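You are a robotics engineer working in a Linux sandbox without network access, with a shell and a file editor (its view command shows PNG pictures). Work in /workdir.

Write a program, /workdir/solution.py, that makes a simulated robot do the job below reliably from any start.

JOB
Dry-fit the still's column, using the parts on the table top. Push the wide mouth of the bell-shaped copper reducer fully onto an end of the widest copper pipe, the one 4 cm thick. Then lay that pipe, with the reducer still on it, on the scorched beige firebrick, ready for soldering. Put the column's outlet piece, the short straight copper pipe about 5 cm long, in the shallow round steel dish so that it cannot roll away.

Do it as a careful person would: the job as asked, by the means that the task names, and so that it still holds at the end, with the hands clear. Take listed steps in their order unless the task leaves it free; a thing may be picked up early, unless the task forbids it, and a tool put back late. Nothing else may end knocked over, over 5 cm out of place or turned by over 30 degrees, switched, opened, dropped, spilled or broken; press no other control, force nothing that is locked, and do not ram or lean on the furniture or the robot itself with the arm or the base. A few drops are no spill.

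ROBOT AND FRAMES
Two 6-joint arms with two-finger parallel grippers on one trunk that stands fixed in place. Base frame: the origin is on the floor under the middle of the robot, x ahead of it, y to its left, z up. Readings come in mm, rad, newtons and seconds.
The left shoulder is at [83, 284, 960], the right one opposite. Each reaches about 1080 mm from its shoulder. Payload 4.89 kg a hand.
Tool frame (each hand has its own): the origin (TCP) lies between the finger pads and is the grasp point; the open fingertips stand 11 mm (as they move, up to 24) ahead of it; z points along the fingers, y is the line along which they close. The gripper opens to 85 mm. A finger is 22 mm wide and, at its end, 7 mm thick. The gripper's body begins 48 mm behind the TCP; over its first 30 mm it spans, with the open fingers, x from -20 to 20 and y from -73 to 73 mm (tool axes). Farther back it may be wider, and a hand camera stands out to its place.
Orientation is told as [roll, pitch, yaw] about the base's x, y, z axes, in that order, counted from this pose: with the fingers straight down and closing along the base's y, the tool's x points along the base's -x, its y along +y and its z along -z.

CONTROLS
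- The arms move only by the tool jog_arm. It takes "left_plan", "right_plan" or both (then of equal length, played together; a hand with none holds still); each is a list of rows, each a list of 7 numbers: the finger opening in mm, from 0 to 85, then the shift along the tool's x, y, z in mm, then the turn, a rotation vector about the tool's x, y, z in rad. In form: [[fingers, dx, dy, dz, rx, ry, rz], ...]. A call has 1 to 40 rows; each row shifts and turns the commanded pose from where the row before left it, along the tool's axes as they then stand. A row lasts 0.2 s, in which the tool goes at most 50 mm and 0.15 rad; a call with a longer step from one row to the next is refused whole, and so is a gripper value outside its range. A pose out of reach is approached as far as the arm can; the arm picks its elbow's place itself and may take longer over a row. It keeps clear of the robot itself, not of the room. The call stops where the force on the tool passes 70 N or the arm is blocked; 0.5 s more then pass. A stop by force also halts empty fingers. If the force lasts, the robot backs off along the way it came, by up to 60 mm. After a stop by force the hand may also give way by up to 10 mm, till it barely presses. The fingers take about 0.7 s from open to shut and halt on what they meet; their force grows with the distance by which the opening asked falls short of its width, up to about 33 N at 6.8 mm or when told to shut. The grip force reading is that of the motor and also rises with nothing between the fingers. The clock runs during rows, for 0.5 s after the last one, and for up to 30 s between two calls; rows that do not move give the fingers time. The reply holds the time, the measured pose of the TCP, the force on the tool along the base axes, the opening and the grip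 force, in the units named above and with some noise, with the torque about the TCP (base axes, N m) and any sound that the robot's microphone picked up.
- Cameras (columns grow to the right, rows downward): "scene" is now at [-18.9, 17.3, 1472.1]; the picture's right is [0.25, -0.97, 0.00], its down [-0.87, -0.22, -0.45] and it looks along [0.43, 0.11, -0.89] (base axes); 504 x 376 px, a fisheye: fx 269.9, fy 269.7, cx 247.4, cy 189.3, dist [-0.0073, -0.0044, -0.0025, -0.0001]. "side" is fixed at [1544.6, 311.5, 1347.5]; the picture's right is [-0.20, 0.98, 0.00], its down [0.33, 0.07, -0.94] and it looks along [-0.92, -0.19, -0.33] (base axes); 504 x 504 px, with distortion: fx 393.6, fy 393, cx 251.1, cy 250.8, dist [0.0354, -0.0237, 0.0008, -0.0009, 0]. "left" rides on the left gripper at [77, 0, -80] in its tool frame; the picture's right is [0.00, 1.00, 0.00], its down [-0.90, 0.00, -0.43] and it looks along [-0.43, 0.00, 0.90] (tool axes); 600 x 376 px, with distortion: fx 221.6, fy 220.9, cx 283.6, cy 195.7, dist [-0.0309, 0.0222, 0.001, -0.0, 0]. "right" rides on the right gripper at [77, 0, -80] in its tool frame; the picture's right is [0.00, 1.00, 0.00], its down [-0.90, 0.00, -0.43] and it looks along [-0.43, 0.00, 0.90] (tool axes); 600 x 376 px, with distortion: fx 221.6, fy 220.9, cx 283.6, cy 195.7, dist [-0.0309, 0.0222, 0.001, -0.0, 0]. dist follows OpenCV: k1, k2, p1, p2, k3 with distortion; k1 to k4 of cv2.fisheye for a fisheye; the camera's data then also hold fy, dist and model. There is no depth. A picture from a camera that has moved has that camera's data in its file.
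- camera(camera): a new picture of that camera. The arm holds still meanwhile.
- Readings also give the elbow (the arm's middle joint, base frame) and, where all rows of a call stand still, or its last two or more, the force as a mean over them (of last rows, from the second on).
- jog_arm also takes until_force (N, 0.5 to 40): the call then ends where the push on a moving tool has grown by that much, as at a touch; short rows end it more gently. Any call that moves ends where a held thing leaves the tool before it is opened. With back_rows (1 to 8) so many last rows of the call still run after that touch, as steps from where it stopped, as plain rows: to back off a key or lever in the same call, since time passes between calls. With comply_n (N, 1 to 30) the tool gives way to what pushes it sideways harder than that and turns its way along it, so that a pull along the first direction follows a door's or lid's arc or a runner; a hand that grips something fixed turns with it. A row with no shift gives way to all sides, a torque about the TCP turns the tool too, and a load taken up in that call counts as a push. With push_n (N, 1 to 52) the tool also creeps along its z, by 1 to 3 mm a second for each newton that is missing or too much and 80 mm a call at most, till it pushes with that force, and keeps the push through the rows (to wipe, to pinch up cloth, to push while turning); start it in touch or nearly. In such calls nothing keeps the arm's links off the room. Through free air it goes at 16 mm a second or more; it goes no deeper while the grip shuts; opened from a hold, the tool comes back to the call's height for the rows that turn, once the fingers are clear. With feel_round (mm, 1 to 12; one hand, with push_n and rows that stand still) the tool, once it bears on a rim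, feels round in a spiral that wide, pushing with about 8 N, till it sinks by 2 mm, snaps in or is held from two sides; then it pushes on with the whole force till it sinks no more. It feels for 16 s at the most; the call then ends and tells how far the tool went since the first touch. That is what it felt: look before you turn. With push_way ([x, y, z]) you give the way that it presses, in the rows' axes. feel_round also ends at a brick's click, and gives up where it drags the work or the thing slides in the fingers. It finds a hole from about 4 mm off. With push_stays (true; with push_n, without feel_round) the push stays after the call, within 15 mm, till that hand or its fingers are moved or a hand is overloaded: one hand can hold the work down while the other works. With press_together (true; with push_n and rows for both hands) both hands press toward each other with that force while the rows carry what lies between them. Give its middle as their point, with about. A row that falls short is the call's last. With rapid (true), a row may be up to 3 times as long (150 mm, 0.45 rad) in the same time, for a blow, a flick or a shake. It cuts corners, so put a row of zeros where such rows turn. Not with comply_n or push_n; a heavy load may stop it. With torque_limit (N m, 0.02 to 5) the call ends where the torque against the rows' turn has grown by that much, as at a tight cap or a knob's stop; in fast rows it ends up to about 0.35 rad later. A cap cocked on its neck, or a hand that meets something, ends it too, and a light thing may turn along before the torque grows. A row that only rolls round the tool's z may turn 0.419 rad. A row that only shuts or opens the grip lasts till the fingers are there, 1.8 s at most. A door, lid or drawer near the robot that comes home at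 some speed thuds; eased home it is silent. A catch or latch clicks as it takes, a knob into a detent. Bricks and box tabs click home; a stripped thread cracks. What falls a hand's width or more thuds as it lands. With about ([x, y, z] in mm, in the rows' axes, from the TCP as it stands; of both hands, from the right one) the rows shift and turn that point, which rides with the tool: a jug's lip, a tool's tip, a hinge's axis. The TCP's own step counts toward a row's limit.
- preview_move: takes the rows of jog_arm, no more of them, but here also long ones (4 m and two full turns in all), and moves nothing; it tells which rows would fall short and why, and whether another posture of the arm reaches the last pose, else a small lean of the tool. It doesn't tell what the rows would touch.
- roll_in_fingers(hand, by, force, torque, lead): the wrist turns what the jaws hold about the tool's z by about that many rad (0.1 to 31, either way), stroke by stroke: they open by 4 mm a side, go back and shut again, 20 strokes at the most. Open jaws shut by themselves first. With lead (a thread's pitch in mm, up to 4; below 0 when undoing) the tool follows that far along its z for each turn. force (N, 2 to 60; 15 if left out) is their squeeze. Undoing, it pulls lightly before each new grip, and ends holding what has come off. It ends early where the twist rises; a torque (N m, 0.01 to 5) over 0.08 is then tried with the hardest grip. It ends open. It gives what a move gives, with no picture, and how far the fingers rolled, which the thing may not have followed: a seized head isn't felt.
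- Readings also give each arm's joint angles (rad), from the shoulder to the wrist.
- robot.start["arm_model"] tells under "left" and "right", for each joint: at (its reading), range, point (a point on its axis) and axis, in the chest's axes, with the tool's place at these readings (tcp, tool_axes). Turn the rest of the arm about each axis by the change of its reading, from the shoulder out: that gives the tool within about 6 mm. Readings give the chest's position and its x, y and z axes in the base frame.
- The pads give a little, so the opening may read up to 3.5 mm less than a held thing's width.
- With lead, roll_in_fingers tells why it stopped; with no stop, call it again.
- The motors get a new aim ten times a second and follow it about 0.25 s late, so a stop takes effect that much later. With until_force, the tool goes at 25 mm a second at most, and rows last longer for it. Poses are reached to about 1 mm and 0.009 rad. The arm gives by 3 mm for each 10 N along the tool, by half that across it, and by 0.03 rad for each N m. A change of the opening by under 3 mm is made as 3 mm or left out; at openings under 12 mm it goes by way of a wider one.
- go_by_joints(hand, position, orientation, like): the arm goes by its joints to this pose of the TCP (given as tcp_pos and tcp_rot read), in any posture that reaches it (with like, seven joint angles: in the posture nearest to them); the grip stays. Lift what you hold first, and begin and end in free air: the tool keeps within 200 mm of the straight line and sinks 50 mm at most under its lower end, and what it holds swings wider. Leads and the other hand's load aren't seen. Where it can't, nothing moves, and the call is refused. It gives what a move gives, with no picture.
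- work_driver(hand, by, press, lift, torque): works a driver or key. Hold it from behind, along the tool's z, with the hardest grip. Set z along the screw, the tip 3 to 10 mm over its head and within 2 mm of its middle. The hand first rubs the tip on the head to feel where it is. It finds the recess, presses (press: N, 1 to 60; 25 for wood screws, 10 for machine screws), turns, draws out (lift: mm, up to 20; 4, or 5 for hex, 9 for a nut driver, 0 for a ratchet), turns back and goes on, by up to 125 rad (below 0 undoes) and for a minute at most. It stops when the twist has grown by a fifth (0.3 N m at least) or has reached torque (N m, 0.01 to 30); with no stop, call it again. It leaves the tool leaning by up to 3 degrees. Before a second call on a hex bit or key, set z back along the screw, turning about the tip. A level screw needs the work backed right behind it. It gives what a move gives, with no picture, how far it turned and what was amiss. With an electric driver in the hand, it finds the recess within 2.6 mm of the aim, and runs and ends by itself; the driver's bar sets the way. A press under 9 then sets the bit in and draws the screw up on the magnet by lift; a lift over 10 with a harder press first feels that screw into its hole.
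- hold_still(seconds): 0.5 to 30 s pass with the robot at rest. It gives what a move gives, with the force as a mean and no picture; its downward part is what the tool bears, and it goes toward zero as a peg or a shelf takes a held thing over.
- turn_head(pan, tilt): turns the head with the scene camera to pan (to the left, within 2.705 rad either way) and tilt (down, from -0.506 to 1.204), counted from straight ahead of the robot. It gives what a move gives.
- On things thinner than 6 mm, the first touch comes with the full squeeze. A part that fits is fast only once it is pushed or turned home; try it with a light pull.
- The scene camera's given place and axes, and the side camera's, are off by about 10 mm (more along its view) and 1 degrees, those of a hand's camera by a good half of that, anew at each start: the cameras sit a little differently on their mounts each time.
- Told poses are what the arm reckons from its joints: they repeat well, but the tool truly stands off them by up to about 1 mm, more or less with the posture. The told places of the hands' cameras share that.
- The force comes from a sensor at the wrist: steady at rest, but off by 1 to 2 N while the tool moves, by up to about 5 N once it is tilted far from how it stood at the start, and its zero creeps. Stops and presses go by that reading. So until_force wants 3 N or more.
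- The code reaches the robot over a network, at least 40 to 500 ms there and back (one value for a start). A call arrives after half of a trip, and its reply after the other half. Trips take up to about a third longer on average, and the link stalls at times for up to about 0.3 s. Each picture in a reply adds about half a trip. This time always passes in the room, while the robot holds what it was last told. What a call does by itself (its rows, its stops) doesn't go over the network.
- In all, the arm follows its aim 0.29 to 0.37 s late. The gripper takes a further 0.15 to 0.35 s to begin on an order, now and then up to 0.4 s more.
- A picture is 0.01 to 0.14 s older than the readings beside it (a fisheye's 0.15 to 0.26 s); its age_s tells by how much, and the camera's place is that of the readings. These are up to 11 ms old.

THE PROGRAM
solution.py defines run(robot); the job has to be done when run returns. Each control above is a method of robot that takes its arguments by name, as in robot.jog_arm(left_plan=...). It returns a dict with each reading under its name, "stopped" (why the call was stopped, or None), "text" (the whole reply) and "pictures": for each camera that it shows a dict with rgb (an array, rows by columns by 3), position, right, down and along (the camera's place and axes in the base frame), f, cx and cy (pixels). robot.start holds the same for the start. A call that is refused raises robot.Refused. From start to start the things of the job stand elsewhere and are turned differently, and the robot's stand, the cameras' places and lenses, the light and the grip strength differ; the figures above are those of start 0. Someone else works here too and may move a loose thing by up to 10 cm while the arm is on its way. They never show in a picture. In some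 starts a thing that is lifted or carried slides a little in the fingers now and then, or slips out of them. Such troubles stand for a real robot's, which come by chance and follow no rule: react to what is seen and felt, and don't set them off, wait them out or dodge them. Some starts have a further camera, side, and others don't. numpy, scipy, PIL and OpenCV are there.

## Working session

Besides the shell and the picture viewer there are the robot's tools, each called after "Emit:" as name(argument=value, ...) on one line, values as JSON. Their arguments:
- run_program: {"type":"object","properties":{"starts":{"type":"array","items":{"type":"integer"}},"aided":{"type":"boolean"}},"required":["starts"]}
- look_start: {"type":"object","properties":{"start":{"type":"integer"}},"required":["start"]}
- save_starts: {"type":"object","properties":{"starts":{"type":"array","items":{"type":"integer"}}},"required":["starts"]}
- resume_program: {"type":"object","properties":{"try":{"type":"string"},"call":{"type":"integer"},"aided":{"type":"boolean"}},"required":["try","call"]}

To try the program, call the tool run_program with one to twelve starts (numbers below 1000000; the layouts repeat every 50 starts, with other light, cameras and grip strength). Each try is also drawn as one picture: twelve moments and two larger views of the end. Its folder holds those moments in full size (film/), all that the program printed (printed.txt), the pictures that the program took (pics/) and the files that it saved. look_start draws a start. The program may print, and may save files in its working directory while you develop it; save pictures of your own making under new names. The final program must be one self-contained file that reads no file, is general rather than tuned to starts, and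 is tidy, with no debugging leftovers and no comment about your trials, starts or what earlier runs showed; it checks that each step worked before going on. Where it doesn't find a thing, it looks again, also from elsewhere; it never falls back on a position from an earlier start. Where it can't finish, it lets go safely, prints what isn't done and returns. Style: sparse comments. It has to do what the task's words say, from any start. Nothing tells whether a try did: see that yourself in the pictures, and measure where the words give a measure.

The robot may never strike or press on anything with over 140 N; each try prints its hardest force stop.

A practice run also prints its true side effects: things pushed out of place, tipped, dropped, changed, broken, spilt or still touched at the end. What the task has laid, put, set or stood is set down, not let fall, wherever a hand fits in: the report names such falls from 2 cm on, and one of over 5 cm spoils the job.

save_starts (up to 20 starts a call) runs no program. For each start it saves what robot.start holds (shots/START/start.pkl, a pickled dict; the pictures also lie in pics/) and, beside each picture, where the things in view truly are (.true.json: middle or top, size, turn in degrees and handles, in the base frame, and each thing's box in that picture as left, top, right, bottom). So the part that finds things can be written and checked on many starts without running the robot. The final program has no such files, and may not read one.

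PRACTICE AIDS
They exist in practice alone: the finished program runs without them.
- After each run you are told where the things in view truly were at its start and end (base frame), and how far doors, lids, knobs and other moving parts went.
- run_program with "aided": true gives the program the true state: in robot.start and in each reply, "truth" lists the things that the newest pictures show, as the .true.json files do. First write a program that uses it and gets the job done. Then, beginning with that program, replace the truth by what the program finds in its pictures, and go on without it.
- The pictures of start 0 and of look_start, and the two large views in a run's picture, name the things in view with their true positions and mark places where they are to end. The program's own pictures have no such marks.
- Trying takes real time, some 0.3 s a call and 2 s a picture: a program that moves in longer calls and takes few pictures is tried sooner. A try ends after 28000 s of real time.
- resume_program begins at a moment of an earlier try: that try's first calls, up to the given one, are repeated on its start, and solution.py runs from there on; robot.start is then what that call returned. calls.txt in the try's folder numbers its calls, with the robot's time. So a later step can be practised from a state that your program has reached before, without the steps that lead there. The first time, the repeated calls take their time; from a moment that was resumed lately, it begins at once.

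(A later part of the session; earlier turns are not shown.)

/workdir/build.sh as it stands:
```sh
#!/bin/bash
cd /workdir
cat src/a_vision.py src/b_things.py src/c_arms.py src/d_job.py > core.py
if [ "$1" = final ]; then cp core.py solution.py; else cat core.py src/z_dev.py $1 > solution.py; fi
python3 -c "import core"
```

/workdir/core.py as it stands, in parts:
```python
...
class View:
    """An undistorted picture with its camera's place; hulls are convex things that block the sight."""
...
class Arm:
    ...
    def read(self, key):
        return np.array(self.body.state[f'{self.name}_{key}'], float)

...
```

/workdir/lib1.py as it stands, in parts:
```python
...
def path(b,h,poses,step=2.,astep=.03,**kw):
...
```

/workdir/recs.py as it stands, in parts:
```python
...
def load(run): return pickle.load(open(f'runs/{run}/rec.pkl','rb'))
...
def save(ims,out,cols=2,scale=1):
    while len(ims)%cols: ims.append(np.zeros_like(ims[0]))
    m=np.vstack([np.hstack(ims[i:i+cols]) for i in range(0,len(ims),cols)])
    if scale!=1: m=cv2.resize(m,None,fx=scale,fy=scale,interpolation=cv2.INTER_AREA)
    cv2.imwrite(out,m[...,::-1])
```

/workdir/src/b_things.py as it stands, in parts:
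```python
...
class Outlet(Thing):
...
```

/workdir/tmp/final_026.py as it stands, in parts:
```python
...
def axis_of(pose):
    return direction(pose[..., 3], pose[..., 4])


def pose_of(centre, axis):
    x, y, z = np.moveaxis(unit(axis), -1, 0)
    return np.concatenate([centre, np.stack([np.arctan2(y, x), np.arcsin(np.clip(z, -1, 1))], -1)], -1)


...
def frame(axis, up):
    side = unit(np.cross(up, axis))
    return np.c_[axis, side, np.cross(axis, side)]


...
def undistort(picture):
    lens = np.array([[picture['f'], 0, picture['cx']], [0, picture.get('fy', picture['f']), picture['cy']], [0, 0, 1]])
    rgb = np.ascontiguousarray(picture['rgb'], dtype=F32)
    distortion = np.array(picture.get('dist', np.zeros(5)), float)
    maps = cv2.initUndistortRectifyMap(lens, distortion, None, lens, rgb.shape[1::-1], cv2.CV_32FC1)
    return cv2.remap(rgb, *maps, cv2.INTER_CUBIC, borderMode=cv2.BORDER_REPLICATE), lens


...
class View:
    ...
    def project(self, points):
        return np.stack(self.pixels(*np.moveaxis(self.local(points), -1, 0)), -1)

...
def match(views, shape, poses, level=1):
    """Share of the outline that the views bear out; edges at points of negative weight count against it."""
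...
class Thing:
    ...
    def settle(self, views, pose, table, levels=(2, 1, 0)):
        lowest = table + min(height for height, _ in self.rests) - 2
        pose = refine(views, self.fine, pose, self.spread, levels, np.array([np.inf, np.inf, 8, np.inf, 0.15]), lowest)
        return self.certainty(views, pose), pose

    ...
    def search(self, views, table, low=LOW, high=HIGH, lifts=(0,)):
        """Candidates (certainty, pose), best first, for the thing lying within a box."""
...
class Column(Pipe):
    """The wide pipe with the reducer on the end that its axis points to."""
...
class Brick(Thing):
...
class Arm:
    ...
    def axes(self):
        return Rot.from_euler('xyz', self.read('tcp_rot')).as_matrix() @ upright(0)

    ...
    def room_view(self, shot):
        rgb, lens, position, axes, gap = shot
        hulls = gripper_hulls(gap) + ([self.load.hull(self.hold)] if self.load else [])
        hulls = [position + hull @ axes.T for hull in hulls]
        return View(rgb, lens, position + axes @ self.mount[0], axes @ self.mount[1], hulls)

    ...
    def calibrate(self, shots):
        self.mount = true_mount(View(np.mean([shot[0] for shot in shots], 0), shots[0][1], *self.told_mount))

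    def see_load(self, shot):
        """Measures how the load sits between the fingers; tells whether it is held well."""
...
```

```bash
cd /workdir && cat > tmp/brick40.py <<'E'
import sys, json, glob, os
import numpy as np, cv2
from PIL import Image
import importlib.util
from scipy.spatial.transform import Rotation as Rot
spec=importlib.util.spec_from_file_location('sol',os.environ.get('SOL','/workdir/tmp/final_026.py')); S=importlib.util.module_from_spec(spec); spec.loader.exec_module(S)
def pic(f):
    j=json.load(open(f)); j['rgb']=np.array(Image.open(f[:-5]+'.png').convert('RGB')); return j
def cam(j): return Rot.from_matrix(np.c_[j['right'],j['down'],j['along']]).as_matrix()
class Fake(S.Arm):
    def __init__(s,d):
        j=pic(d+'/pics/000_right.json'); T=np.diag([-1.,1,-1])
        s.mount=s.told_mount=(np.array([77.,0,-80]),T.T@cam(j)); s.load=s.hold=None; s.g=85.
    gap=property(lambda s:s.g)
    def shot(s,f):
        j=pic(f); axes=cam(j)@s.told_mount[1].T; pos=np.array(j['position'])-axes@s.told_mount[0]
        return *S.undistort(j),pos,axes,s.g
def go(d):
    fs=sorted(glob.glob(d+'/pics/*_right.json'))[1:]
    a=Fake(d); a.calibrate([a.shot(f) for f in fs[:8]])
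    js=[json.load(open(f)) for f in fs]
    idx=[i for i,j in enumerate(js) if i>8 and j['along'][1]>0.5 and j['position'][1]<-380 and j['position'][2]<1080]
    col=S.Column(); a.load=col; a.g=40.5
    views=[]
    a.hold=None
    for i in idx:
        sh=a.shot(fs[i])
        if a.hold is None:
            a.hold=S.pose_of((sh[2]+np.array([0,-0.,-5])-sh[2])@sh[3],np.array([0,1.,0])@sh[3])
        a.see_load(sh); views.append(a.room_view(sh))
    b=S.Brick()
    out=[]
    for k in range(0,len(views),2):
        v=views[k:k+2]
        c0=views[1].position
        guess=np.array([c0[0],c0[1]+72,906,np.pi/2,0])
        c,p=b.search(v,890,guess[:2]-60,guess[:2]+60)[0]
        c,p=b.settle(v,p,890)
        print(d[-2:],os.path.basename(fs[idx[k]]),'%.3f'%c,np.round(p,2),'all %.2f'%S.match(v,b.fine,p)[0],[round(float(S.match(v,q,p)[0]),2) for q in b.parts],np.round(a.hold,2))
        out.append((v,p))
    return out,b
if __name__=='__main__':
    for d in sys.argv[1:]:
        out,b=go(d)
        if d.endswith('40'):
            ims=[]
            for v,p in out[:2]:
                row=[]
                for w in v:
                    im=np.clip(w.rgb*(0.5+0.5*w.free[...,None]),0,255).astype(np.uint8).copy()
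                    pts=p[:3]+b.fine.points.T@S.frame(S.axis_of(p),S.UP).T
                    for u,vv in w.project(pts): cv2.circle(im,(int(u),int(vv)),1,(0,255,0),-1)
                    row.append(im)
                ims.append(np.hstack(row))
            Image.fromarray(np.vstack(ims)).save('/workdir/tmp/brick40.png')
E
python3 tmp/brick40.py runs/026_start4* runs/027_start4*
```

```text
40 110_right.json 0.173 [ 551.29 -395.61  906.09    1.57    0.  ] all 0.35 [0.0, 0.48, 0.29] [ 1.19 -0.13 12.75 -3.14  0.25]
40 114_right.json 0.242 [ 550.08 -428.98  904.28    1.56    0.  ] all 0.31 [0.18, 0.36, 0.34] [ 1.19 -0.13 12.75 -3.14  0.25]
40 119_right.json 0.172 [ 550.12 -394.9   904.83    1.57    0.  ] all 0.34 [0.0, 0.47, 0.28] [ 1.19 -0.13 12.75 -3.14  0.25]
40 123_right.json 0.172 [ 552.38 -429.    904.08    1.56    0.  ] all 0.34 [0.42, 0.0, 0.42] [ 1.19 -0.13 12.75 -3.14  0.25]
40 128_right.json 0.196 [ 548.79 -429.1   904.09    1.57    0.  ] all 0.39 [0.0, 0.51, 0.41] [ 1.19 -0.13 12.75 -3.14  0.25]
40 133_right.json 0.333 [ 549.38 -394.81  904.12    1.57    0.  ] all 0.39 [0.39, 0.46, 0.27] [ 1.19 -0.13 12.75 -3.14  0.25]
41 109_right.json 0.386 [ 600.54 -430.06  904.43    1.57    0.  ] all 0.42 [0.43, 0.44, 0.35] [1.31 0.08 4.62 3.14 0.26]
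42 110_right.json 0.345 [ 600.07 -430.12  904.04    1.57    0.  ] all 0.37 [0.42, 0.37, 0.32] [ 1.19  0.64 10.75 -3.14  0.22]Traceback (most recent call last):
  File "/workdir/tmp/brick40.py", line 44, in <module>
    out,b=go(d)
          ~~^^^
  File "/workdir/tmp/brick40.py", line 35, in go
    c0=views[1].position
       ~~~~~^^^
IndexError: list index out of range
```

View /workdir/tmp/brick40.png

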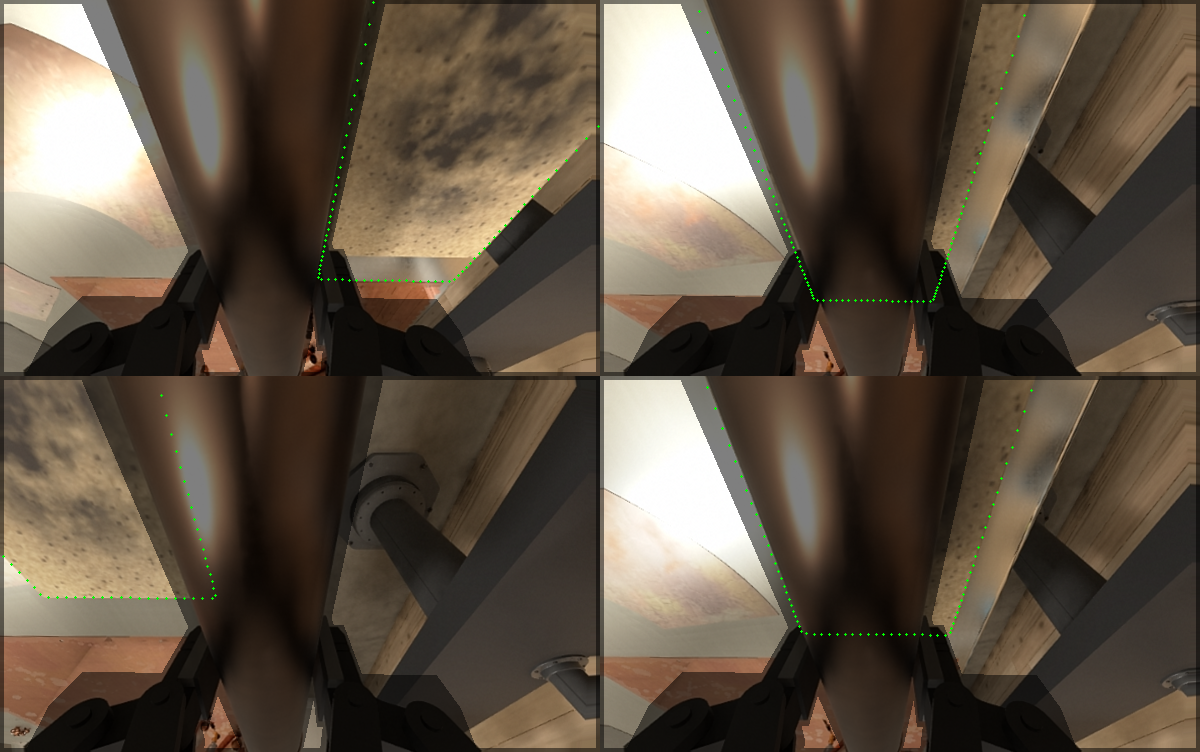

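```bash
cd /workdir && sed -i 's/for k in range(0,len(views),2):/for k in range(0,len(views)-1,2):/; s/j\[.position.\]\[1\]<-380/j["position"][1]<-380 and i>idx0(js)/' tmp/brick40.py && sed -i 's/^def go(d):/def idx0(js):\n    same=[i for i in range(9,len(js)) if abs(js[i]["position"][0]-js[i-1]["position"][0])<3 and abs(js[i]["position"][1]-js[i-1]["position"][1])<6 and js[i]["along"][1]>0.5]\n    return max(same) if same else 8\ndef go(d):/' tmp/brick40.py && python3 tmp/brick40.py runs/026_start4[1-4] runs/027_start4* runs/025_start* 2>&1 | cut -c1-150; sed -n 459,489p solution.py
```

```text
41 109_right.json 0.386 [ 600.53 -430.06  904.48    1.57    0.  ] all 0.42 [0.43, 0.44, 0.35] [1.31 0.07 4.62 3.14 0.26]
42 110_right.json 0.349 [ 599.99 -430.28  904.08    1.57    0.  ] all 0.38 [0.42, 0.38, 0.32] [ 1.19  0.64 10.79 -3.14  0.22]
44 109_right.json 0.379 [ 551.54 -379.12  904.04    1.56    0.  ] all 0.41 [0.42, 0.43, 0.35] [1.35 0.04 4.17 3.15 0.28]
45 106_right.json 0.333 [ 550.42 -430.99  905.01    1.57    0.  ] all 0.35 [0.41, 0.32, 0.34] [ 1.35 -0.15  5.   -3.15  0.27]
46 109_right.json 0.355 [ 599.18 -381.35  904.21    1.57    0.  ] all 0.40 [0.45, 0.4, 0.31] [1.38 0.24 4.51 3.14 0.28]
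47 108_right.json 0.376 [ 550.6  -379.12  904.58    1.57    0.  ] all 0.39 [0.41, 0.4, 0.36] [ 1.35 -0.07  4.91  3.14  0.27]
48 110_right.json 0.306 [ 551.83 -343.32  904.2     1.57    0.  ] all 0.39 [0.41, 0.45, 0.22] [ 1.29 -0.12  4.71 -3.14  0.26]
49 128_right.json 0.366 [ 600.33 -379.18  904.79    1.57    0.  ] all 0.38 [0.39, 0.39, 0.35] [ 1.39 -0.11  6.23  3.14  0.27]
67 106_right.json 0.390 [ 600.47 -376.97  904.39    1.57    0.  ] all 0.41 [0.42, 0.43, 0.37] [ 1.29 -0.21  4.45 -3.14  0.26]
69 142_right.json 0.388 [ 600.21 -380.39  904.17    1.57    0.  ] all 0.43 [0.45, 0.47, 0.34] [1.27 0.01 4.22 3.14 0.25]
71 106_right.json 0.382 [ 599.22 -378.37  904.29    1.57    0.  ] all 0.43 [0.44, 0.46, 0.34] [1.32 0.26 4.13 3.15 0.27]
72 139_right.json 0.381 [ 598.83 -379.74  904.47    1.57    0.  ] all 0.43 [0.43, 0.48, 0.33] [ 1.17  0.23 10.2   3.14  0.24]
75 107_right.json 0.316 [ 549.72 -341.62  905.8     1.57    0.  ] all 0.35 [0.39, 0.34, 0.29] [ 1.23 -0.15  6.3  -3.15  0.24]
77 109_right.json 0.381 [ 600.31 -380.6   904.      1.58    0.  ] all 0.42 [0.42, 0.46, 0.35] [ 1.28 -0.08  5.17 -3.15  0.26]
78 107_right.json 0.384 [ 600.16 -379.67  905.01    1.56    0.  ] all 0.42 [0.43, 0.46, 0.35] [1.35 0.06 4.12 3.15 0.27]
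79 110_right.json 0.373 [ 600.06 -378.13  904.06    1.57    0.  ] all 0.41 [0.43, 0.44, 0.33] [1.48 0.37 4.51 3.15 0.28]
class Outlet(Thing):
    sure = 0.18
    rests = ((OUTLET_R, 0),)
    stands = ((20, 45, 85), (20, -45, 85), (10, 0, 75))
    step, yaws, level, descent = 4, range(0, 180, 12), 1, (1, 1)
    spread = (3, 3, 1.5, 0.1, 0.02)
    width, reach, weight = 2 * OUTLET_R, OUTLET_HALF, 0.2
    held = Turned(2, [(-OUTLET_HALF, OUTLET_R, OUTLET_HALF, OUTLET_R, 1)],
                  [(OUTLET_HALF * way, OUTLET_R, way, 1) for way in (-1, 1)])

    def __init__(self):
        r, half = OUTLET_R, OUTLET_HALF
        # Sides that run on beyond the ends belong to a longer pipe.
        sides = [(-half, r, half, r, 1)] + [(way * (half + 6), r, way * (half + 26), r, -1) for way in (-1, 1)]
        parts = [(sides, []), ([], [(half, r - 0.4, 1, 1)]), ([], [(-half, r - 0.4, -1, 1)])]
        super().__init__('short pipe', turned, parts, 10, 3)
        self.shading = Turned(4, [(-0.8 * half, inner, 0.8 * half, inner, 1) for inner in np.arange(0.7, r + 1, 1.4)])

    def complete(self, views, seed):
        """Tries the places close around, since the mirror image in the sheet matches the rough outline too."""
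        offsets = grid(range(-6, 7, 3), range(-14, 15, 2), [0], (-0.12, 0, 0.12), [0])
        offsets[:, :3] = offsets[:, :3] @ frame(axis_of(seed), UP).T
        poses = seed + offsets
        return poses[np.argmax(match(views, self.fine, poses) + match(views, self.shading, poses, 0))]

    def certainty(self, views, pose):
        """Its shading too has to run straight along it, which tells it from an elbow."""
        ends = (1.6 * match(views, end, pose)[0] for end in self.parts[1:])
        return min(match(views, self.fine, pose)[0], match(views, self.shading, pose, 0)[0], *ends)
```

```bash
cd /workdir && cat > tmp/elbow44.py <<'E'
import sys; sys.path.insert(0,'tmp')
from brick40 import *
d='runs/026_start44'
class FL(Fake):
    def __init__(s,d):
        j=pic(d+'/pics/000_left.json'); T=np.diag([-1.,1,-1])
        s.mount=s.told_mount=(np.array([77.,0,-80]),T.T@cam(j)); s.load=s.hold=None; s.g=85.
fs=sorted(glob.glob(d+'/pics/*_left.json'))[1:]
a=FL(d); a.calibrate([a.shot(f) for f in fs[:8]])
o=S.Outlet()
for names in (['132','134','136'],['141','143','145']):
    v=[a.room_view(a.shot(f'{d}/pics/{n}_left.json')) for n in names]
    c=v[-1].position+v[-1].axes[:,2]*200
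    for cert,p in o.search(v,890,c[:2]-140,c[:2]+140)[:4]: print(names,'%.3f'%cert,np.round(p,2),'sure',o.sure)
E
python3 tmp/elbow44.py; python3 - <<'E'
import json,glob,collections
seen=collections.defaultdict(set)
for f in glob.glob('/workdir/shots/[0-9]/**/*.true.json',recursive=True):
    j=json.load(open(f))
    L=j if isinstance(j,list) else j.get('things',j)
    b=[t for t in L if 'firebrick' in json.dumps(t)]
    for t in L:
        p=t.get('middle') or t.get('top')
        if p and p[1]<-250: seen[t.get('name')].add((tuple(p),tuple(t.get('size',()))))
for k,v in seen.items(): print(k,sorted(v)[:4])
E
```

```text
['132', '134', '136'] 0.137 [ 8.1407e+02  2.3168e+02  8.9759e+02  1.5000e+00 -1.0000e-02] sure 0.18
['132', '134', '136'] 0.070 [ 8.8036e+02  3.3579e+02  8.9591e+02  1.3100e+00 -6.0000e-02] sure 0.18
['132', '134', '136'] 0.060 [7.7049e+02 3.7722e+02 8.9576e+02 2.3200e+00 5.0000e-02] sure 0.18
['132', '134', '136'] 0.033 [ 6.8745e+02  2.4471e+02  8.9838e+02  2.7000e+00 -3.0000e-02] sure 0.18
['141', '143', '145'] 0.322 [ 8.1490e+02  2.3167e+02  8.9722e+02  1.5100e+00 -1.0000e-02] sure 0.18
['141', '143', '145'] 0.122 [ 8.9645e+02  3.6492e+02  8.9828e+02  1.2300e+00 -7.0000e-02] sure 0.18
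['141', '143', '145'] 0.080 [ 8.5701e+02  3.5054e+02  8.9971e+02  2.8000e+00 -6.0000e-02] sure 0.18
['141', '143', '145'] 0.029 [7.7932e+02 3.5162e+02 8.9616e+02 3.1000e-01 4.0000e-02] sure 0.18
firebrick [((600.0, -430.0, 922.0), (216.0, 108.0)), ((600.0, -380.0, 922.0), (216.0, 108.0)), ((600.0, -330.0, 922.0), (216.0, 108.0))]
```

```bash
cd /workdir && cat src/z_dev.py | head -80; echo ------; cat tmp/inj4.py | head -60; grep -n "stands = ((60, 95, 70)" src/*.py
```

```text
# ---- dev harness
import sys, pickle, time, traceback, functools
LOG = open('log.txt', 'w'); REC = []; BODY = []
np.set_printoptions(suppress=True, precision=1, linewidth=200)
def _f(x):
    if isinstance(x, (Thing, Arm)): return x.name
    if isinstance(x, np.ndarray) and x.shape == (5,): return str(np.round(np.r_[x[:3], np.degrees(x[3:])], 1).tolist())
    if isinstance(x, np.ndarray) and x.size <= 3: return str(np.round(x, 2).tolist())
    if isinstance(x, (float, np.floating)): return f'{x:.2f}'
    if isinstance(x, (tuple, list)): return '(' + ','.join(_f(v) for v in x[:2]) + ')'
    if isinstance(x, (bool, np.bool_, int, str)) or x is None: return str(x)
    return '.'
def say(*a):
    print(f"{BODY[0].state['time']:6.1f} {time.process_time():5.0f}", *a, file=LOG, flush=True)
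def _trace(cls, name, extra=None, args=True):
    raw = cls.__dict__[name]; fn = raw.__func__ if isinstance(raw, staticmethod) else raw
    @functools.wraps(fn)
    def w(*a, **k):
        try: r = fn(*a, **k)
        except Trouble as t:
            if not getattr(t, 'said', 0): t.said = 1; say('TROUBLE in', name, t); print('TROUBLE', BODY[0].state['time'], name, str(t)[:90])
            raise
        say(name, *[_f(v) for v in a if args and _f(v) not in ('.', '(.,.)', '(.)')], '->', _f(r), extra(*a) if extra else '')
        return r
    setattr(cls, name, staticmethod(w) if isinstance(raw, staticmethod) else w)
_th = table_height
def table_height(*a):
    r = _th(*a); say('table', r); return r
_init = Body.__init__
def _i(self, robot): BODY.append(self); _init(self, robot)
Body.__init__ = _i
_shoot = Arm.shoot
def _s(self):
    s = _shoot(self)
    REC.append(dict(cam=self.name, t=self.body.state['time'], rgb=np.clip(s[0], 0, 255).astype(np.uint8), rest=(*s[1:4], gripper_hulls(s[4]) + ([self.load.hull(self.hold)] if self.load else [])), mount=self.mount, truth=self.body.state.get('truth')))
    say('  shot', len(REC) - 1, self.name, _f(self.position)); return s
Arm.shoot = _s
_call = Body.call
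def _c(self, control, **a):
    try: return _call(self, control, **a)
    finally:
        for l in self.state['text'].split('\n'):
            if l.startswith('heard'): say(l)
        if control == 'jog_arm' and sys.exc_info()[0] is None and self.state.get('stopped'): say('stop', self.state['stopped'][:70])
Body.call = _c
_trace(Thing, 'search', args=False, extra=lambda s, *a: s.name)
_trace(Job, 'survey', lambda s: f'table {s.table} mounts {[_f(a.mount[0]) for a in s.body.arms]}')
_trace(Job, 'locate', lambda s, a, t: _f(t.pose))
_cert = Thing.settle
def _st(self, views, pose, table, levels=(2, 1, 0)):
    c, p = _cert(self, views, pose, table, levels)
    if len(levels) == 3: say('settle', self.name, _f(c), _f(p), [round(float(match(views, q, p)[0]), 2) for q in [self.fine] + self.parts], 'red', _f(float(self.coppery(views, p))))
    return c, p
Thing.settle = _st
def _still(arm, thing):
    views = [arm.look()]
    pose = refine(views, thing.held, thing.pose, np.array(thing.spread) / 2, (1,), np.array([2, 2, 2, 0.05, 0.05]))
    m = match(views, thing.held, pose)[0]; say('still_there', thing.name, _f(m), _f(pose[:3] - thing.pose[:3]))
    return m > 0.24 and np.linalg.norm(pose[:3] - thing.pose[:3]) < 6
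Job.still_there = staticmethod(_still)
for _n in ('find_pipe_end', 'line_up', 'hook_on', 'push_home', 'pick', 'set_down', 'put_back', 'join', 'lay_column', 'stow_outlet', 'finger_room', 'tip_over', 'swing_clear', 'take_by_ends'): _trace(Job, _n)
_trace(Job, 'lift', lambda s, a, t: f"gap {a.gap} gf {a.read('gripper_force')} F {_f(a.force)} T {_f(a.read('ft_torque'))}")
_trace(Arm, 'see_load', lambda a, s: _f(a.hold))
_trace(Arm, 'feel_to', lambda a, *r: f'{_f(a.position)} F {_f(a.force)}')
_trace(Arm, 'press', lambda a, *r: f"{r[0]} {_f(a.position)} F {_f(a.force)} T {_f(a.read('ft_torque'))}", False)
_trace(Arm, 'rest', None)
_trace(Job, 'depth', None, False)
def run(robot):
    job = Job(robot)
    try: job.run()
    except Exception: traceback.print_exc(limit=-3)
    pickle.dump(REC, open('rec.pkl', 'wb'))
------


# ---- dev only: pretend that every thing was moved by 10 cm after the survey
_survey = Job.survey
def _moved(self):
    _survey(self)
    rng = np.random.default_rng(int(abs(sum(self.body.robot.start['left_joint angles'])) * 1e4))
    for thing in (self.reducer, self.outlet, self.brick, self.dish):
        thing.pose = thing.pose + np.r_[100 * direction(rng.uniform(0, 7)), rng.uniform(-0.3, 0.3), 0]
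        say('TROUBLE moved', thing.name, _f(thing.pose))
Job.survey = _moved
src/b_things.py:210:    stands = ((60, 95, 70), (20, 0, 70))
```

```bash
cd /workdir && sed -i 's/stands = ((60, 95, 70), (20, 0, 70))/stands = ((-50, 95, 70), (20, -25, 70))/' src/b_things.py && ./build.sh && grep -n "stands = ((-50" solution.py; sed -n '/^class Pipe/,/^class Reducer/p' src/b_things.py; sed -n '/^def shifted/,/^def turned_round/p' src/a_vision.py
```

```text
513:    stands = ((-50, 95, 70), (20, -25, 70))
class Pipe(Thing):
    rests = ((PIPE_R, 0),)
    stands = ((-35, 60, 130), (90, -50, 130), (0, 0, 110))
    yaws = range(0, 180, 6)
    spread = (3, 3, 2, 0.02, 0.015)
    width, reach, weight = 2 * PIPE_R, PIPE_HALF, 4.4
    balance = 13.       # where to grasp it, between its balance points without the reducer and with it
    held = Turned(4, [(-120, PIPE_R, 120, PIPE_R, 1)])

    def __init__(self, name='wide pipe', length=PIPE_HALF, far_end=([], [(PIPE_HALF, PIPE_R, 1, 1.5)])):
        sides = [(-PIPE_HALF, PIPE_R, length, PIPE_R, 0.6)]
        super().__init__(name, turned, [(sides, []), ([], [(-PIPE_HALF, PIPE_R, -1, 1.5)]), far_end], 14, 4)
        self.coarse = PIPE_STRETCH

    def complete(self, views, seed):
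        """Slides the whole outline along a stretch of pipe."""
        seed = refine(views, self.coarse, seed, (3, 3, 3, 0.05, 0.05), (2, 1), np.array([30, 30, 8, 1, 0.15]))
        poses = np.array([shifted(way, s) for way in (seed, turned_round(seed)) for s in range(-150, 151, 3)])
        return poses[np.argmax(match(views, self.fine, poses, 2))]


class Reducer(Thing):
def shifted(pose, distance):
    return pose + np.r_[distance * axis_of(pose), 0, 0]


def turned_round(pose):
```

Emit:
run_program(starts=[40,48,75])

```text
start 40: the program ran to its end; ended at 312 s after 172 calls; force stops 0; side effects: none; picture: runs/028_start40/film.png
truly, at the start (base frame, mm): wide copper pipe middle [653.0, -63.0, 911.0], turned -94.0 degrees; firebrick top [550.0, -430.0, 922.0], turned 90.0 degrees; short copper pipe middle [814.0, 180.0, 898.0], turned -5.0 degrees; steel parts dish middle [517.0, 426.0, 912.0], turned -91.0 degrees; medium copper pipe middle [576.0, 192.0, 901.0], turned -23.0 degrees; eighth bend of the large copper sheet middle [678.0, 254.0, 890.0], turned to -0.0 degrees (shut 0.0, open 45.0); 29 cm thin copper pipe middle [638.0, 154.0, 898.0], turned -22.0 degrees; ninth bend of the large copper sheet middle [678.0, 311.0, 890.0], turned to -0.0 degrees (shut 0.0, open 45.0); seventh bend of the large copper sheet middle [678.0, 197.0, 890.0], turned to 0.0 degrees (shut 0.0, open 45.0); first bend of the large copper sheet middle [678.0, -200.0, 890.0], turned to -0.0 degrees (shut 0.0, open 45.0); second bend of the large copper sheet middle [678.0, -143.0, 890.0], turned to -0.0 degrees (shut 0.0, open 45.0); tenth bend of the large copper sheet middle [678.0, 368.0, 890.0], turned to -0.0 degrees (shut 0.0, open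 45.0); copper tee middle [677.0, 413.0, 909.0], turned -40.0 degrees; copper tee middle [702.0, 392.0, 902.0], turned -35.0 degrees; third bend of the large copper sheet middle [678.0, -86.0, 890.0], turned to 0.0 degrees (shut 0.0, open 45.0); large copper sheet middle [678.0, 141.0, 890.0], turned 90.0 degrees
truly, at the end (base frame, mm): wide copper pipe middle [550.0, -433.0, 942.0], turned 0.0 degrees; firebrick top [550.0, -430.0, 922.0], turned 90.0 degrees; short copper pipe middle [521.0, 424.0, 913.0], turned -5.0 degrees; steel parts dish middle [517.0, 426.0, 912.0], turned -91.0 degrees; firebrick middle [550.0, -430.0, 906.0], turned 90.0 degrees; copper reducer coupling middle [550.0, -272.0, 942.0], turned 0.0 degrees; copper tee middle [677.0, 413.0, 909.0], turned -40.0 degrees; eleventh bend of the large copper sheet middle [678.0, 424.0, 890.0], turned to -0.0 degrees (shut 0.0, open 45.0); twelfth bend of the large copper sheet middle [678.0, 481.0, 890.0], turned to -0.0 degrees (shut 0.0, open 45.0); copper tee middle [702.0, 392.0, 902.0], turned -35.0 degrees; tenth bend of the large copper sheet middle [678.0, 368.0, 890.0], turned to -0.0 degrees (shut 0.0, open 45.0); ninth bend of the large copper sheet middle [678.0, 311.0, 890.0], turned to -0.0 degrees (shut 0.0, open 45.0); flat copper ring middle [508.0, 626.0, 890.0], turned 90.0 degrees; right-angle copper elbow middle [769.0, 419.0, 900.0], turned 28.0 degrees; eighth bend of the large copper sheet middle [678.0, 254.0, 890.0], turned to -0.0 degrees (shut 0.0, open 45.0); medium copper pipe middle [576.0, 192.0, 901.0], turned -23.0 degrees
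truly, parts that move: eighth bend of the large copper sheet turns from 0 (shut) to 45 (open) degrees: -0 at the start, -0 to -0 on the way, -0 at the end; ninth bend of the large copper sheet turns from 0 (shut) to 45 (open) degrees: -0 at the start, -0 to -0 on the way, -0 at the end; seventh bend of the large copper sheet turns from 0 (shut) to 45 (open) degrees: 0 at the start, 0 to 0 on the way, 0 at the end; first bend of the large copper sheet turns from 0 (shut) to 45 (open) degrees: -0 at the start, -0 to -0 on the way, -0 at the end; second bend of the large copper sheet turns from 0 (shut) to 45 (open) degrees: -0 at the start, -0 to -0 on the way, -0 at the end; tenth bend of the large copper sheet turns from 0 (shut) to 45 (open) degrees: -0 at the start, -0 to -0 on the way, -0 at the end; third bend of the large copper sheet turns from 0 (shut) to 45 (open) degrees: 0 at the start, 0 to 0 on the way, 0 at the end; sixth bend of the large copper sheet turns from 0 (shut) to 45 (open) degrees: 0 at the start, 0 to 0 on the way, 0 at the end
TROUBLE 255.7 locate the short pipe slipped out of the fingers
Done.

start 48: the program ran to its end; ended at 278 s after 143 calls; force stops 0; side effects: none; picture: runs/028_start48/film.png
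truly, at the start (base frame, mm): wide copper pipe middle [653.0, -12.0, 911.0], turned -94.0 degrees; firebrick top [550.0, -380.0, 922.0], turned 90.0 degrees; short copper pipe middle [814.0, 230.0, 898.0], turned -5.0 degrees; steel parts dish middle [529.0, 459.0, 912.0], turned 99.0 degrees; copper tee middle [676.0, 463.0, 909.0], turned -40.0 degrees; medium copper pipe middle [576.0, 242.0, 901.0], turned -23.0 degrees; ninth bend of the large copper sheet middle [677.0, 361.0, 890.0], turned to -0.0 degrees (shut 0.0, open 45.0); tenth bend of the large copper sheet middle [677.0, 418.0, 890.0], turned to -0.0 degrees (shut 0.0, open 45.0); copper tee middle [702.0, 442.0, 902.0], turned -35.0 degrees; eighth bend of the large copper sheet middle [677.0, 304.0, 890.0], turned to -0.0 degrees (shut 0.0, open 45.0); eleventh bend of the large copper sheet middle [677.0, 474.0, 890.0], turned to -0.0 degrees (shut 0.0, open 45.0); seventh bend of the large copper sheet middle [677.0, 248.0, 890.0], turned to 0.0 degrees (shut 0.0, open 45.0); 29 cm thin copper pipe middle [638.0, 204.0, 898.0], turned -22.0 degrees; twelfth bend of the large copper sheet middle [677.0, 531.0, 890.0], turned to -0.0 degrees (shut 0.0, open 45.0); shallow copper elbow middle [767.0, 383.0, 900.0], turned -158.0 degrees; right-angle copper elbow middle [769.0, 469.0, 900.0], turned 28.0 degrees
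truly, at the end (base frame, mm): wide copper pipe middle [550.0, -377.0, 942.0], turned -1.0 degrees; firebrick top [550.0, -380.0, 922.0], turned 90.0 degrees; short copper pipe middle [528.0, 458.0, 912.0], turned -6.0 degrees; steel parts dish middle [529.0, 459.0, 912.0], turned 99.0 degrees; firebrick middle [550.0, -380.0, 906.0], turned 90.0 degrees; copper tee middle [676.0, 463.0, 909.0], turned -40.0 degrees; tenth bend of the large copper sheet middle [677.0, 418.0, 890.0], turned to -0.0 degrees (shut 0.0, open 45.0); copper tee middle [702.0, 442.0, 902.0], turned -35.0 degrees; eleventh bend of the large copper sheet middle [677.0, 474.0, 890.0], turned to -0.0 degrees (shut 0.0, open 45.0); ninth bend of the large copper sheet middle [677.0, 361.0, 890.0], turned to -0.0 degrees (shut 0.0, open 45.0); copper reducer coupling middle [551.0, -216.0, 942.0], turned -1.0 degrees; twelfth bend of the large copper sheet middle [677.0, 531.0, 890.0], turned to -0.0 degrees (shut 0.0, open 45.0); medium copper pipe middle [576.0, 242.0, 901.0], turned -23.0 degrees; eighth bend of the large copper sheet middle [677.0, 304.0, 890.0], turned to -0.0 degrees (shut 0.0, open 45.0); right-angle copper elbow middle [769.0, 469.0, 900.0], turned 28.0 degrees; shallow copper elbow middle [767.0, 383.0, 900.0], turned -158.0 degrees
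truly, parts that move: ninth bend of the large copper sheet turns from 0 (shut) to 45 (open) degrees: -0 at the start, -0 to -0 on the way, -0 at the end; tenth bend of the large copper sheet turns from 0 (shut) to 45 (open) degrees: -0 at the start, -0 to -0 on the way, -0 at the end; eighth bend of the large copper sheet turns from 0 (shut) to 45 (open) degrees: -0 at the start, -0 to -0 on the way, -0 at the end; eleventh bend of the large copper sheet turns from 0 (shut) to 45 (open) degrees: -0 at the start, -0 to -0 on the way, -0 at the end; seventh bend of the large copper sheet turns from 0 (shut) to 45 (open) degrees: 0 at the start, 0 to 0 on the way, 0 at the end; twelfth bend of the large copper sheet turns from 0 (shut) to 45 (open) degrees: -0 at the start, -0 to -0 on the way, -0 at the end; sixth bend of the large copper sheet turns from 0 (shut) to 45 (open) degrees: 0 at the start, 0 to 0 on the way, 0 at the end; fifth bend of the large copper sheet turns from 0 (shut) to 45 (open) degrees: -0 at the start, -0 to -0 on the way, -0 at the end
Done.

start 75: the program ran to its end; ended at 281 s after 143 calls; force stops 0; side effects: none; picture: runs/028_start75/film.png
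truly, at the start (base frame, mm): wide copper pipe middle [653.0, -13.0, 911.0], turned -94.0 degrees; firebrick top [550.0, -380.0, 922.0], turned 90.0 degrees; short copper pipe middle [814.0, 230.0, 898.0], turned -5.0 degrees; steel parts dish middle [543.0, 468.0, 912.0], turned -92.0 degrees; medium copper pipe middle [576.0, 242.0, 901.0], turned -23.0 degrees; 29 cm thin copper pipe middle [638.0, 204.0, 898.0], turned -22.0 degrees; first bend of the large copper sheet middle [678.0, -150.0, 890.0], turned to -0.0 degrees (shut 0.0, open 45.0); second bend of the large copper sheet middle [678.0, -93.0, 890.0], turned to -0.0 degrees (shut 0.0, open 45.0); third bend of the large copper sheet middle [678.0, -36.0, 890.0], turned to 0.0 degrees (shut 0.0, open 45.0); seventh bend of the large copper sheet middle [678.0, 247.0, 890.0], turned to 0.0 degrees (shut 0.0, open 45.0); firebrick middle [550.0, -380.0, 906.0], turned 90.0 degrees; eighth bend of the large copper sheet middle [678.0, 304.0, 890.0], turned to -0.0 degrees (shut 0.0, open 45.0); large copper sheet middle [678.0, 191.0, 890.0], turned 90.0 degrees; ninth bend of the large copper sheet middle [678.0, 361.0, 890.0], turned to -0.0 degrees (shut 0.0, open 45.0); fourth bend of the large copper sheet middle [678.0, 21.0, 890.0], turned to -0.0 degrees (shut 0.0, open 45.0); sixth bend of the large copper sheet middle [678.0, 134.0, 890.0], turned to 0.0 degrees (shut 0.0, open 45.0)
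truly, at the end (base frame, mm): wide copper pipe middle [548.0, -377.0, 942.0], turned 0.0 degrees; firebrick top [550.0, -380.0, 922.0], turned 90.0 degrees; short copper pipe middle [542.0, 467.0, 912.0], turned -7.0 degrees; steel parts dish middle [543.0, 468.0, 912.0], turned -92.0 degrees; firebrick middle [550.0, -380.0, 906.0], turned 90.0 degrees; copper tee middle [677.0, 463.0, 909.0], turned -40.0 degrees; tenth bend of the large copper sheet middle [678.0, 418.0, 890.0], turned to -0.0 degrees (shut 0.0, open 45.0); copper tee middle [702.0, 442.0, 902.0], turned -35.0 degrees; eleventh bend of the large copper sheet middle [678.0, 474.0, 890.0], turned to -0.0 degrees (shut 0.0, open 45.0); ninth bend of the large copper sheet middle [678.0, 361.0, 890.0], turned to -0.0 degrees (shut 0.0, open 45.0); copper reducer coupling middle [549.0, -216.0, 942.0], turned 0.0 degrees; twelfth bend of the large copper sheet middle [678.0, 531.0, 890.0], turned to -0.0 degrees (shut 0.0, open 45.0); medium copper pipe middle [576.0, 242.0, 901.0], turned -23.0 degrees; eighth bend of the large copper sheet middle [678.0, 304.0, 890.0], turned to -0.0 degrees (shut 0.0, open 45.0); right-angle copper elbow middle [769.0, 469.0, 900.0], turned 28.0 degrees; shallow copper elbow middle [768.0, 383.0, 900.0], turned -158.0 degrees
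truly, parts that move: first bend of the large copper sheet turns from 0 (shut) to 45 (open) degrees: -0 at the start, -0 to -0 on the way, -0 at the end; second bend of the large copper sheet turns from 0 (shut) to 45 (open) degrees: -0 at the start, -0 to -0 on the way, -0 at the end; third bend of the large copper sheet turns from 0 (shut) to 45 (open) degrees: 0 at the start, 0 to 0 on the way, 0 at the end; seventh bend of the large copper sheet turns from 0 (shut) to 45 (open) degrees: 0 at the start, 0 to 0 on the way, 0 at the end; eighth bend of the large copper sheet turns from 0 (shut) to 45 (open) degrees: -0 at the start, -0 to -0 on the way, -0 at the end; ninth bend of the large copper sheet turns from 0 (shut) to 45 (open) degrees: -0 at the start, -0 to -0 on the way, -0 at the end; fourth bend of the large copper sheet turns from 0 (shut) to 45 (open) degrees: -0 at the start, -0 to -0 on the way, -0 at the end; sixth bend of the large copper sheet turns from 0 (shut) to 45 (open) degrees: 0 at the start, 0 to 0 on the way, 0 at the end
Done.
```

```bash
cd /workdir && grep -h "firebrick" runs/028_start*/log.txt | cut -c1-170; echo; sed -n '/lay_column/,$p' runs/028_start40/log.txt | grep -v shot | cut -c1-170 | head -50; cat > tmp/brick2.py <<'E'
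import sys,pickle,re,glob
sys.path.insert(0,'/workdir')
import numpy as np, core as S
from PIL import Image
import cv2
def view(r):
    lens,pos,axes,hulls=r['rest']; m=r['mount']
    return S.View(r['rgb'].astype(np.float32),lens,pos+axes@m[0],axes@m[1],[pos+h@axes.T for h in hulls])
ims=[]
for d in sys.argv[1:]:
    L=open(d+'/log.txt').read().split('\n'); i=[k for k,l in enumerate(L) if 'locate right firebrick' in l][0]
    shots=[int(l.split()[3]) for l in L[:i] if ' shot ' in l][-2:]
    R=pickle.load(open(d+'/rec.pkl','rb')); v=[view(R[k]) for k in shots]
    t=np.array(eval(re.findall(r'\[[^\]]*\]',L[i])[-1])); t[3:]=np.radians(t[3:])
    b=S.Brick(); print(d,t[:3])
    for s in (-100,-70,-35,0,35,70,100):
        g=t+[0,s,0,0,0]
        c,p=b.settle(v,g,890)
        o=f'  guess {s:4d}: {c:.2f} err {p[1]-t[1]:6.1f} {[round(float(S.match(v,q,p)[0]),2) for q in b.parts]}'
        if c<b.sure:
            c,p=b.search(v,890,g[:2]-140,g[:2]+140,(0,0))[0]; o+=f' search {c:.2f} err {p[1]-t[1]:.1f}'
        print(o)
    row=[]
    for w in v:
        im=np.clip(w.rgb*(0.5+0.5*w.free[...,None]),0,255).astype(np.uint8).copy()
        for u,vv in w.project(t[:3]+b.fine.points.T@S.frame(S.axis_of(t),S.UP).T): cv2.circle(im,(int(u),int(vv)),1,(0,255,0),-1)
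        row.append(im)
    ims.append(np.hstack(row))
Image.fromarray(np.vstack(ims[:2])).save('/workdir/tmp/brick2.png')
E
python3 tmp/brick2.py runs/028_start*
```

```text
  38.3    37 search -> ((0.66,[550.8, -429.0, 905.1, 89.9, 0.0]),(0.30,[959.6, -659.5, 907.4, 96.5, 0.0])) firebrick
 191.6    41 settle firebrick 0.32 [549.5, -434.6, 904.3, 89.8, 0.0] [0.39, 0.4, 0.47, 0.25] red 0.00
 191.6    41 locate right firebrick -> (.,.) [549.5, -434.6, 904.3, 89.8, 0.0]
 213.1    41 settle firebrick 0.28 [550.0, -428.3, 903.6, 89.9, 0.0] [0.44, 0.59, 0.58, 0.12] red 0.00
  37.9    37 search -> ((0.64,[551.7, -380.0, 906.6, 90.0, 0.0]),(0.26,[959.8, -611.5, 912.9, 97.0, 0.0])) firebrick
 189.6    41 settle firebrick 0.32 [550.9, -379.7, 904.9, 89.7, 0.0] [0.4, 0.46, 0.46, 0.24] red 0.00
 189.6    41 locate right firebrick -> (.,.) [550.9, -379.7, 904.9, 89.7, 0.0]
 210.6    41 settle firebrick 0.25 [551.3, -378.6, 904.6, 90.0, 0.0] [0.43, 0.57, 0.58, 0.08] red 0.00
  39.3    36 search -> ((0.55,[553.0, -378.2, 908.1, 89.9, 0.0]),(0.29,[956.2, -608.2, 917.7, 96.9, 0.0])) firebrick
 193.2    41 settle firebrick 0.34 [549.0, -380.3, 906.0, 90.2, 0.0] [0.4, 0.45, 0.43, 0.29] red 0.00
 193.2    41 locate right firebrick -> (.,.) [549.0, -380.3, 906.0, 90.2, 0.0]
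 213.8    41 settle firebrick 0.25 [549.6, -379.0, 906.0, 89.9, 0.0] [0.4, 0.57, 0.51, 0.09] red 0.00

 213.1    41 lay_column -> None 
 227.7    42 settle short pipe 0.29 [813.2, 178.7, 896.7, 83.6, -1.9] [0.29, 0.3, 0.21, 0.38] red 0.13
 227.7    42 locate left short pipe -> (.,.) [813.2, 178.7, 896.7, 83.6, -1.9]
 237.8    42 still_there short pipe 0.35 [0.1, 1.55, 1.3]
 242.2    42 feel_to left [813.19, 178.74, 915.37] 5 -> False [812.8, 179.2, 915.8] F [-0.1, 0.3, -0.2]
 242.2    42 still_there short pipe 0.42 [0.56, 1.25, 1.99]
 243.8    42 rest left -> [-0.2, 0.4, -0.3] 
 247.9    42 rest left -> [-0.8, 0.0, -1.1] 
 249.6    42 lift left short pipe -> True gap 15.2 gf 30.6 F [-0.8, -0.4, -0.5] T [0.05, -0.11, -0.01]
 249.6    42 pick left short pipe -> None 
 255.7    42 TROUBLE in locate the short pipe slipped out of the fingers
 268.2    44 search -> ((0.31,[493.4, 442.3, 913.0, 85.1, -0.6]),(0.12,[471.5, 361.7, 932.1, 147.2, -3.1])) short pipe
 275.6    44 settle short pipe 0.32 [493.9, 442.4, 912.6, 84.9, 0.4] [0.46, 0.54, 0.56, 0.25] red 0.13
 275.6    44 locate left short pipe -> (.,.) [493.9, 442.4, 912.6, 84.9, 0.4]
 277.8    44 still_there short pipe 0.37 [-0.5, -0.07, -0.53]
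 281.9    45 feel_to left [493.85, 442.41, 931.3] 5 -> False [493.9, 442.8, 931.3] F [-0.6, -0.1, 0.2]
 281.9    45 still_there short pipe 0.44 [-0.33, -0.18, 0.43]
 283.5    45 rest left -> [-0.6, -0.4, 0.0] 
 287.8    45 rest left -> [-0.6, -0.2, -0.5] 
 289.2    45 lift left short pipe -> True gap 15.2 gf 30.3 F [-0.6, 0.6, -0.8] T [-0.09, -0.1, -0.01]
 289.2    45 pick left short pipe -> None 
 290.3    45 see_load left -> True [-0.8, -0.3, 19.9, -179.7, -1.2]
 292.3    45 see_load left -> True [-0.4, 1.6, 19.1, -183.9, -1.9]
 292.3    45 settle dish 0.40 [516.4, 425.8, 912.8, 0.0, 90.0] [0.4, 0.4] red 0.00
 292.3    45 locate left dish -> (.,.) [516.4, 425.8, 912.8, 0.0, 90.0]
 296.7    45 rest left -> [-0.9, -0.2, 0.5] 
 298.9    45 stop stopped in row 8 (left hand): the force on the tool changed by as much
 298.9    45 feel_to left [518.7, 426.0, 910.4] 3.50 -> True [518.7, 426.3, 932.0] F [0.0, 0.4, 1.5]
 302.2    45 set_down left [516.4, 425.8, 913.3, 88.9, 0.0] -> None 
 306.7    45 settle short pipe 0.31 [521.4, 424.9, 912.6, 84.8, -0.2] [0.4, 0.48, 0.51, 0.2] red 0.13
 306.7    45 locate left short pipe -> (.,.) [521.4, 424.9, 912.6, 84.8, -0.2]
 306.7    45 stow_outlet -> None 
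 306.7    45 put_back left -> None 
 312.2    45 put_back right -> None 
runs/028_start40 [ 549.5 -434.6  904.3]
  guess -100: 0.20 err  -84.9 [0.3, 0.41, 0.12] search 0.32 err 0.3
  guess  -70: 0.22 err  -67.8 [0.31, 0.43, 0.14] search 0.32 err 0.2
  guess  -35: 0.18 err  -20.2 [0.39, 0.47, 0.01] search 0.32 err 0.2
  guess    0: 0.32 err    0.0 [0.4, 0.47, 0.25]
  guess   35: 0.20 err   28.0 [0.41, 0.47, 0.06] search 0.32 err 0.3
  guess   70: 0.20 err   46.4 [0.4, 0.45, 0.08] search 0.32 err 0.2
  guess  100: 0.17 err  105.6 [0.35, 0.35, 0.09] search 0.32 err 0.2
runs/028_start48 [ 550.9 -379.7  904.9]
  guess -100: 0.19 err  -91.5 [0.35, 0.4, 0.1] search 0.33 err 0.1
  guess  -70: 0.18 err  -34.4 [0.43, 0.46, 0.0] search 0.33 err 0.2
  guess  -35: 0.18 err  -28.0 [0.43, 0.46, -0.0] search 0.33 err 0.1
  guess    0: 0.33 err    0.1 [0.46, 0.46, 0.25]
  guess   35: 0.20 err   22.3 [0.47, 0.45, 0.05] search 0.33 err 0.1
  guess   70: 0.19 err   40.6 [0.47, 0.43, 0.04] search 0.33 err 0.1
  guess  100: 0.17 err  101.5 [0.39, 0.31, 0.09] search 0.33 err 0.2
runs/028_start75 [ 549.  -380.3  906. ]
  guess -100: 0.21 err  -74.4 [0.37, 0.41, 0.12] search 0.35 err 0.1
  guess  -70: 0.18 err  -49.0 [0.39, 0.45, 0.02] search 0.34 err 0.1
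  guess  -35: 0.18 err  -26.2 [0.44, 0.44, 0.0] search 0.35 err 0.1
  guess    0: 0.35 err    0.0 [0.44, 0.44, 0.29]
  guess   35: 0.18 err   32.3 [0.46, 0.42, 0.03] search 0.35 err 0.1
  guess   70: 0.19 err   37.5 [0.46, 0.42, 0.05] search 0.35 err 0.0
  guess  100: 0.15 err   92.3 [0.39, 0.34, 0.05] search 0.35 err 0.1
```

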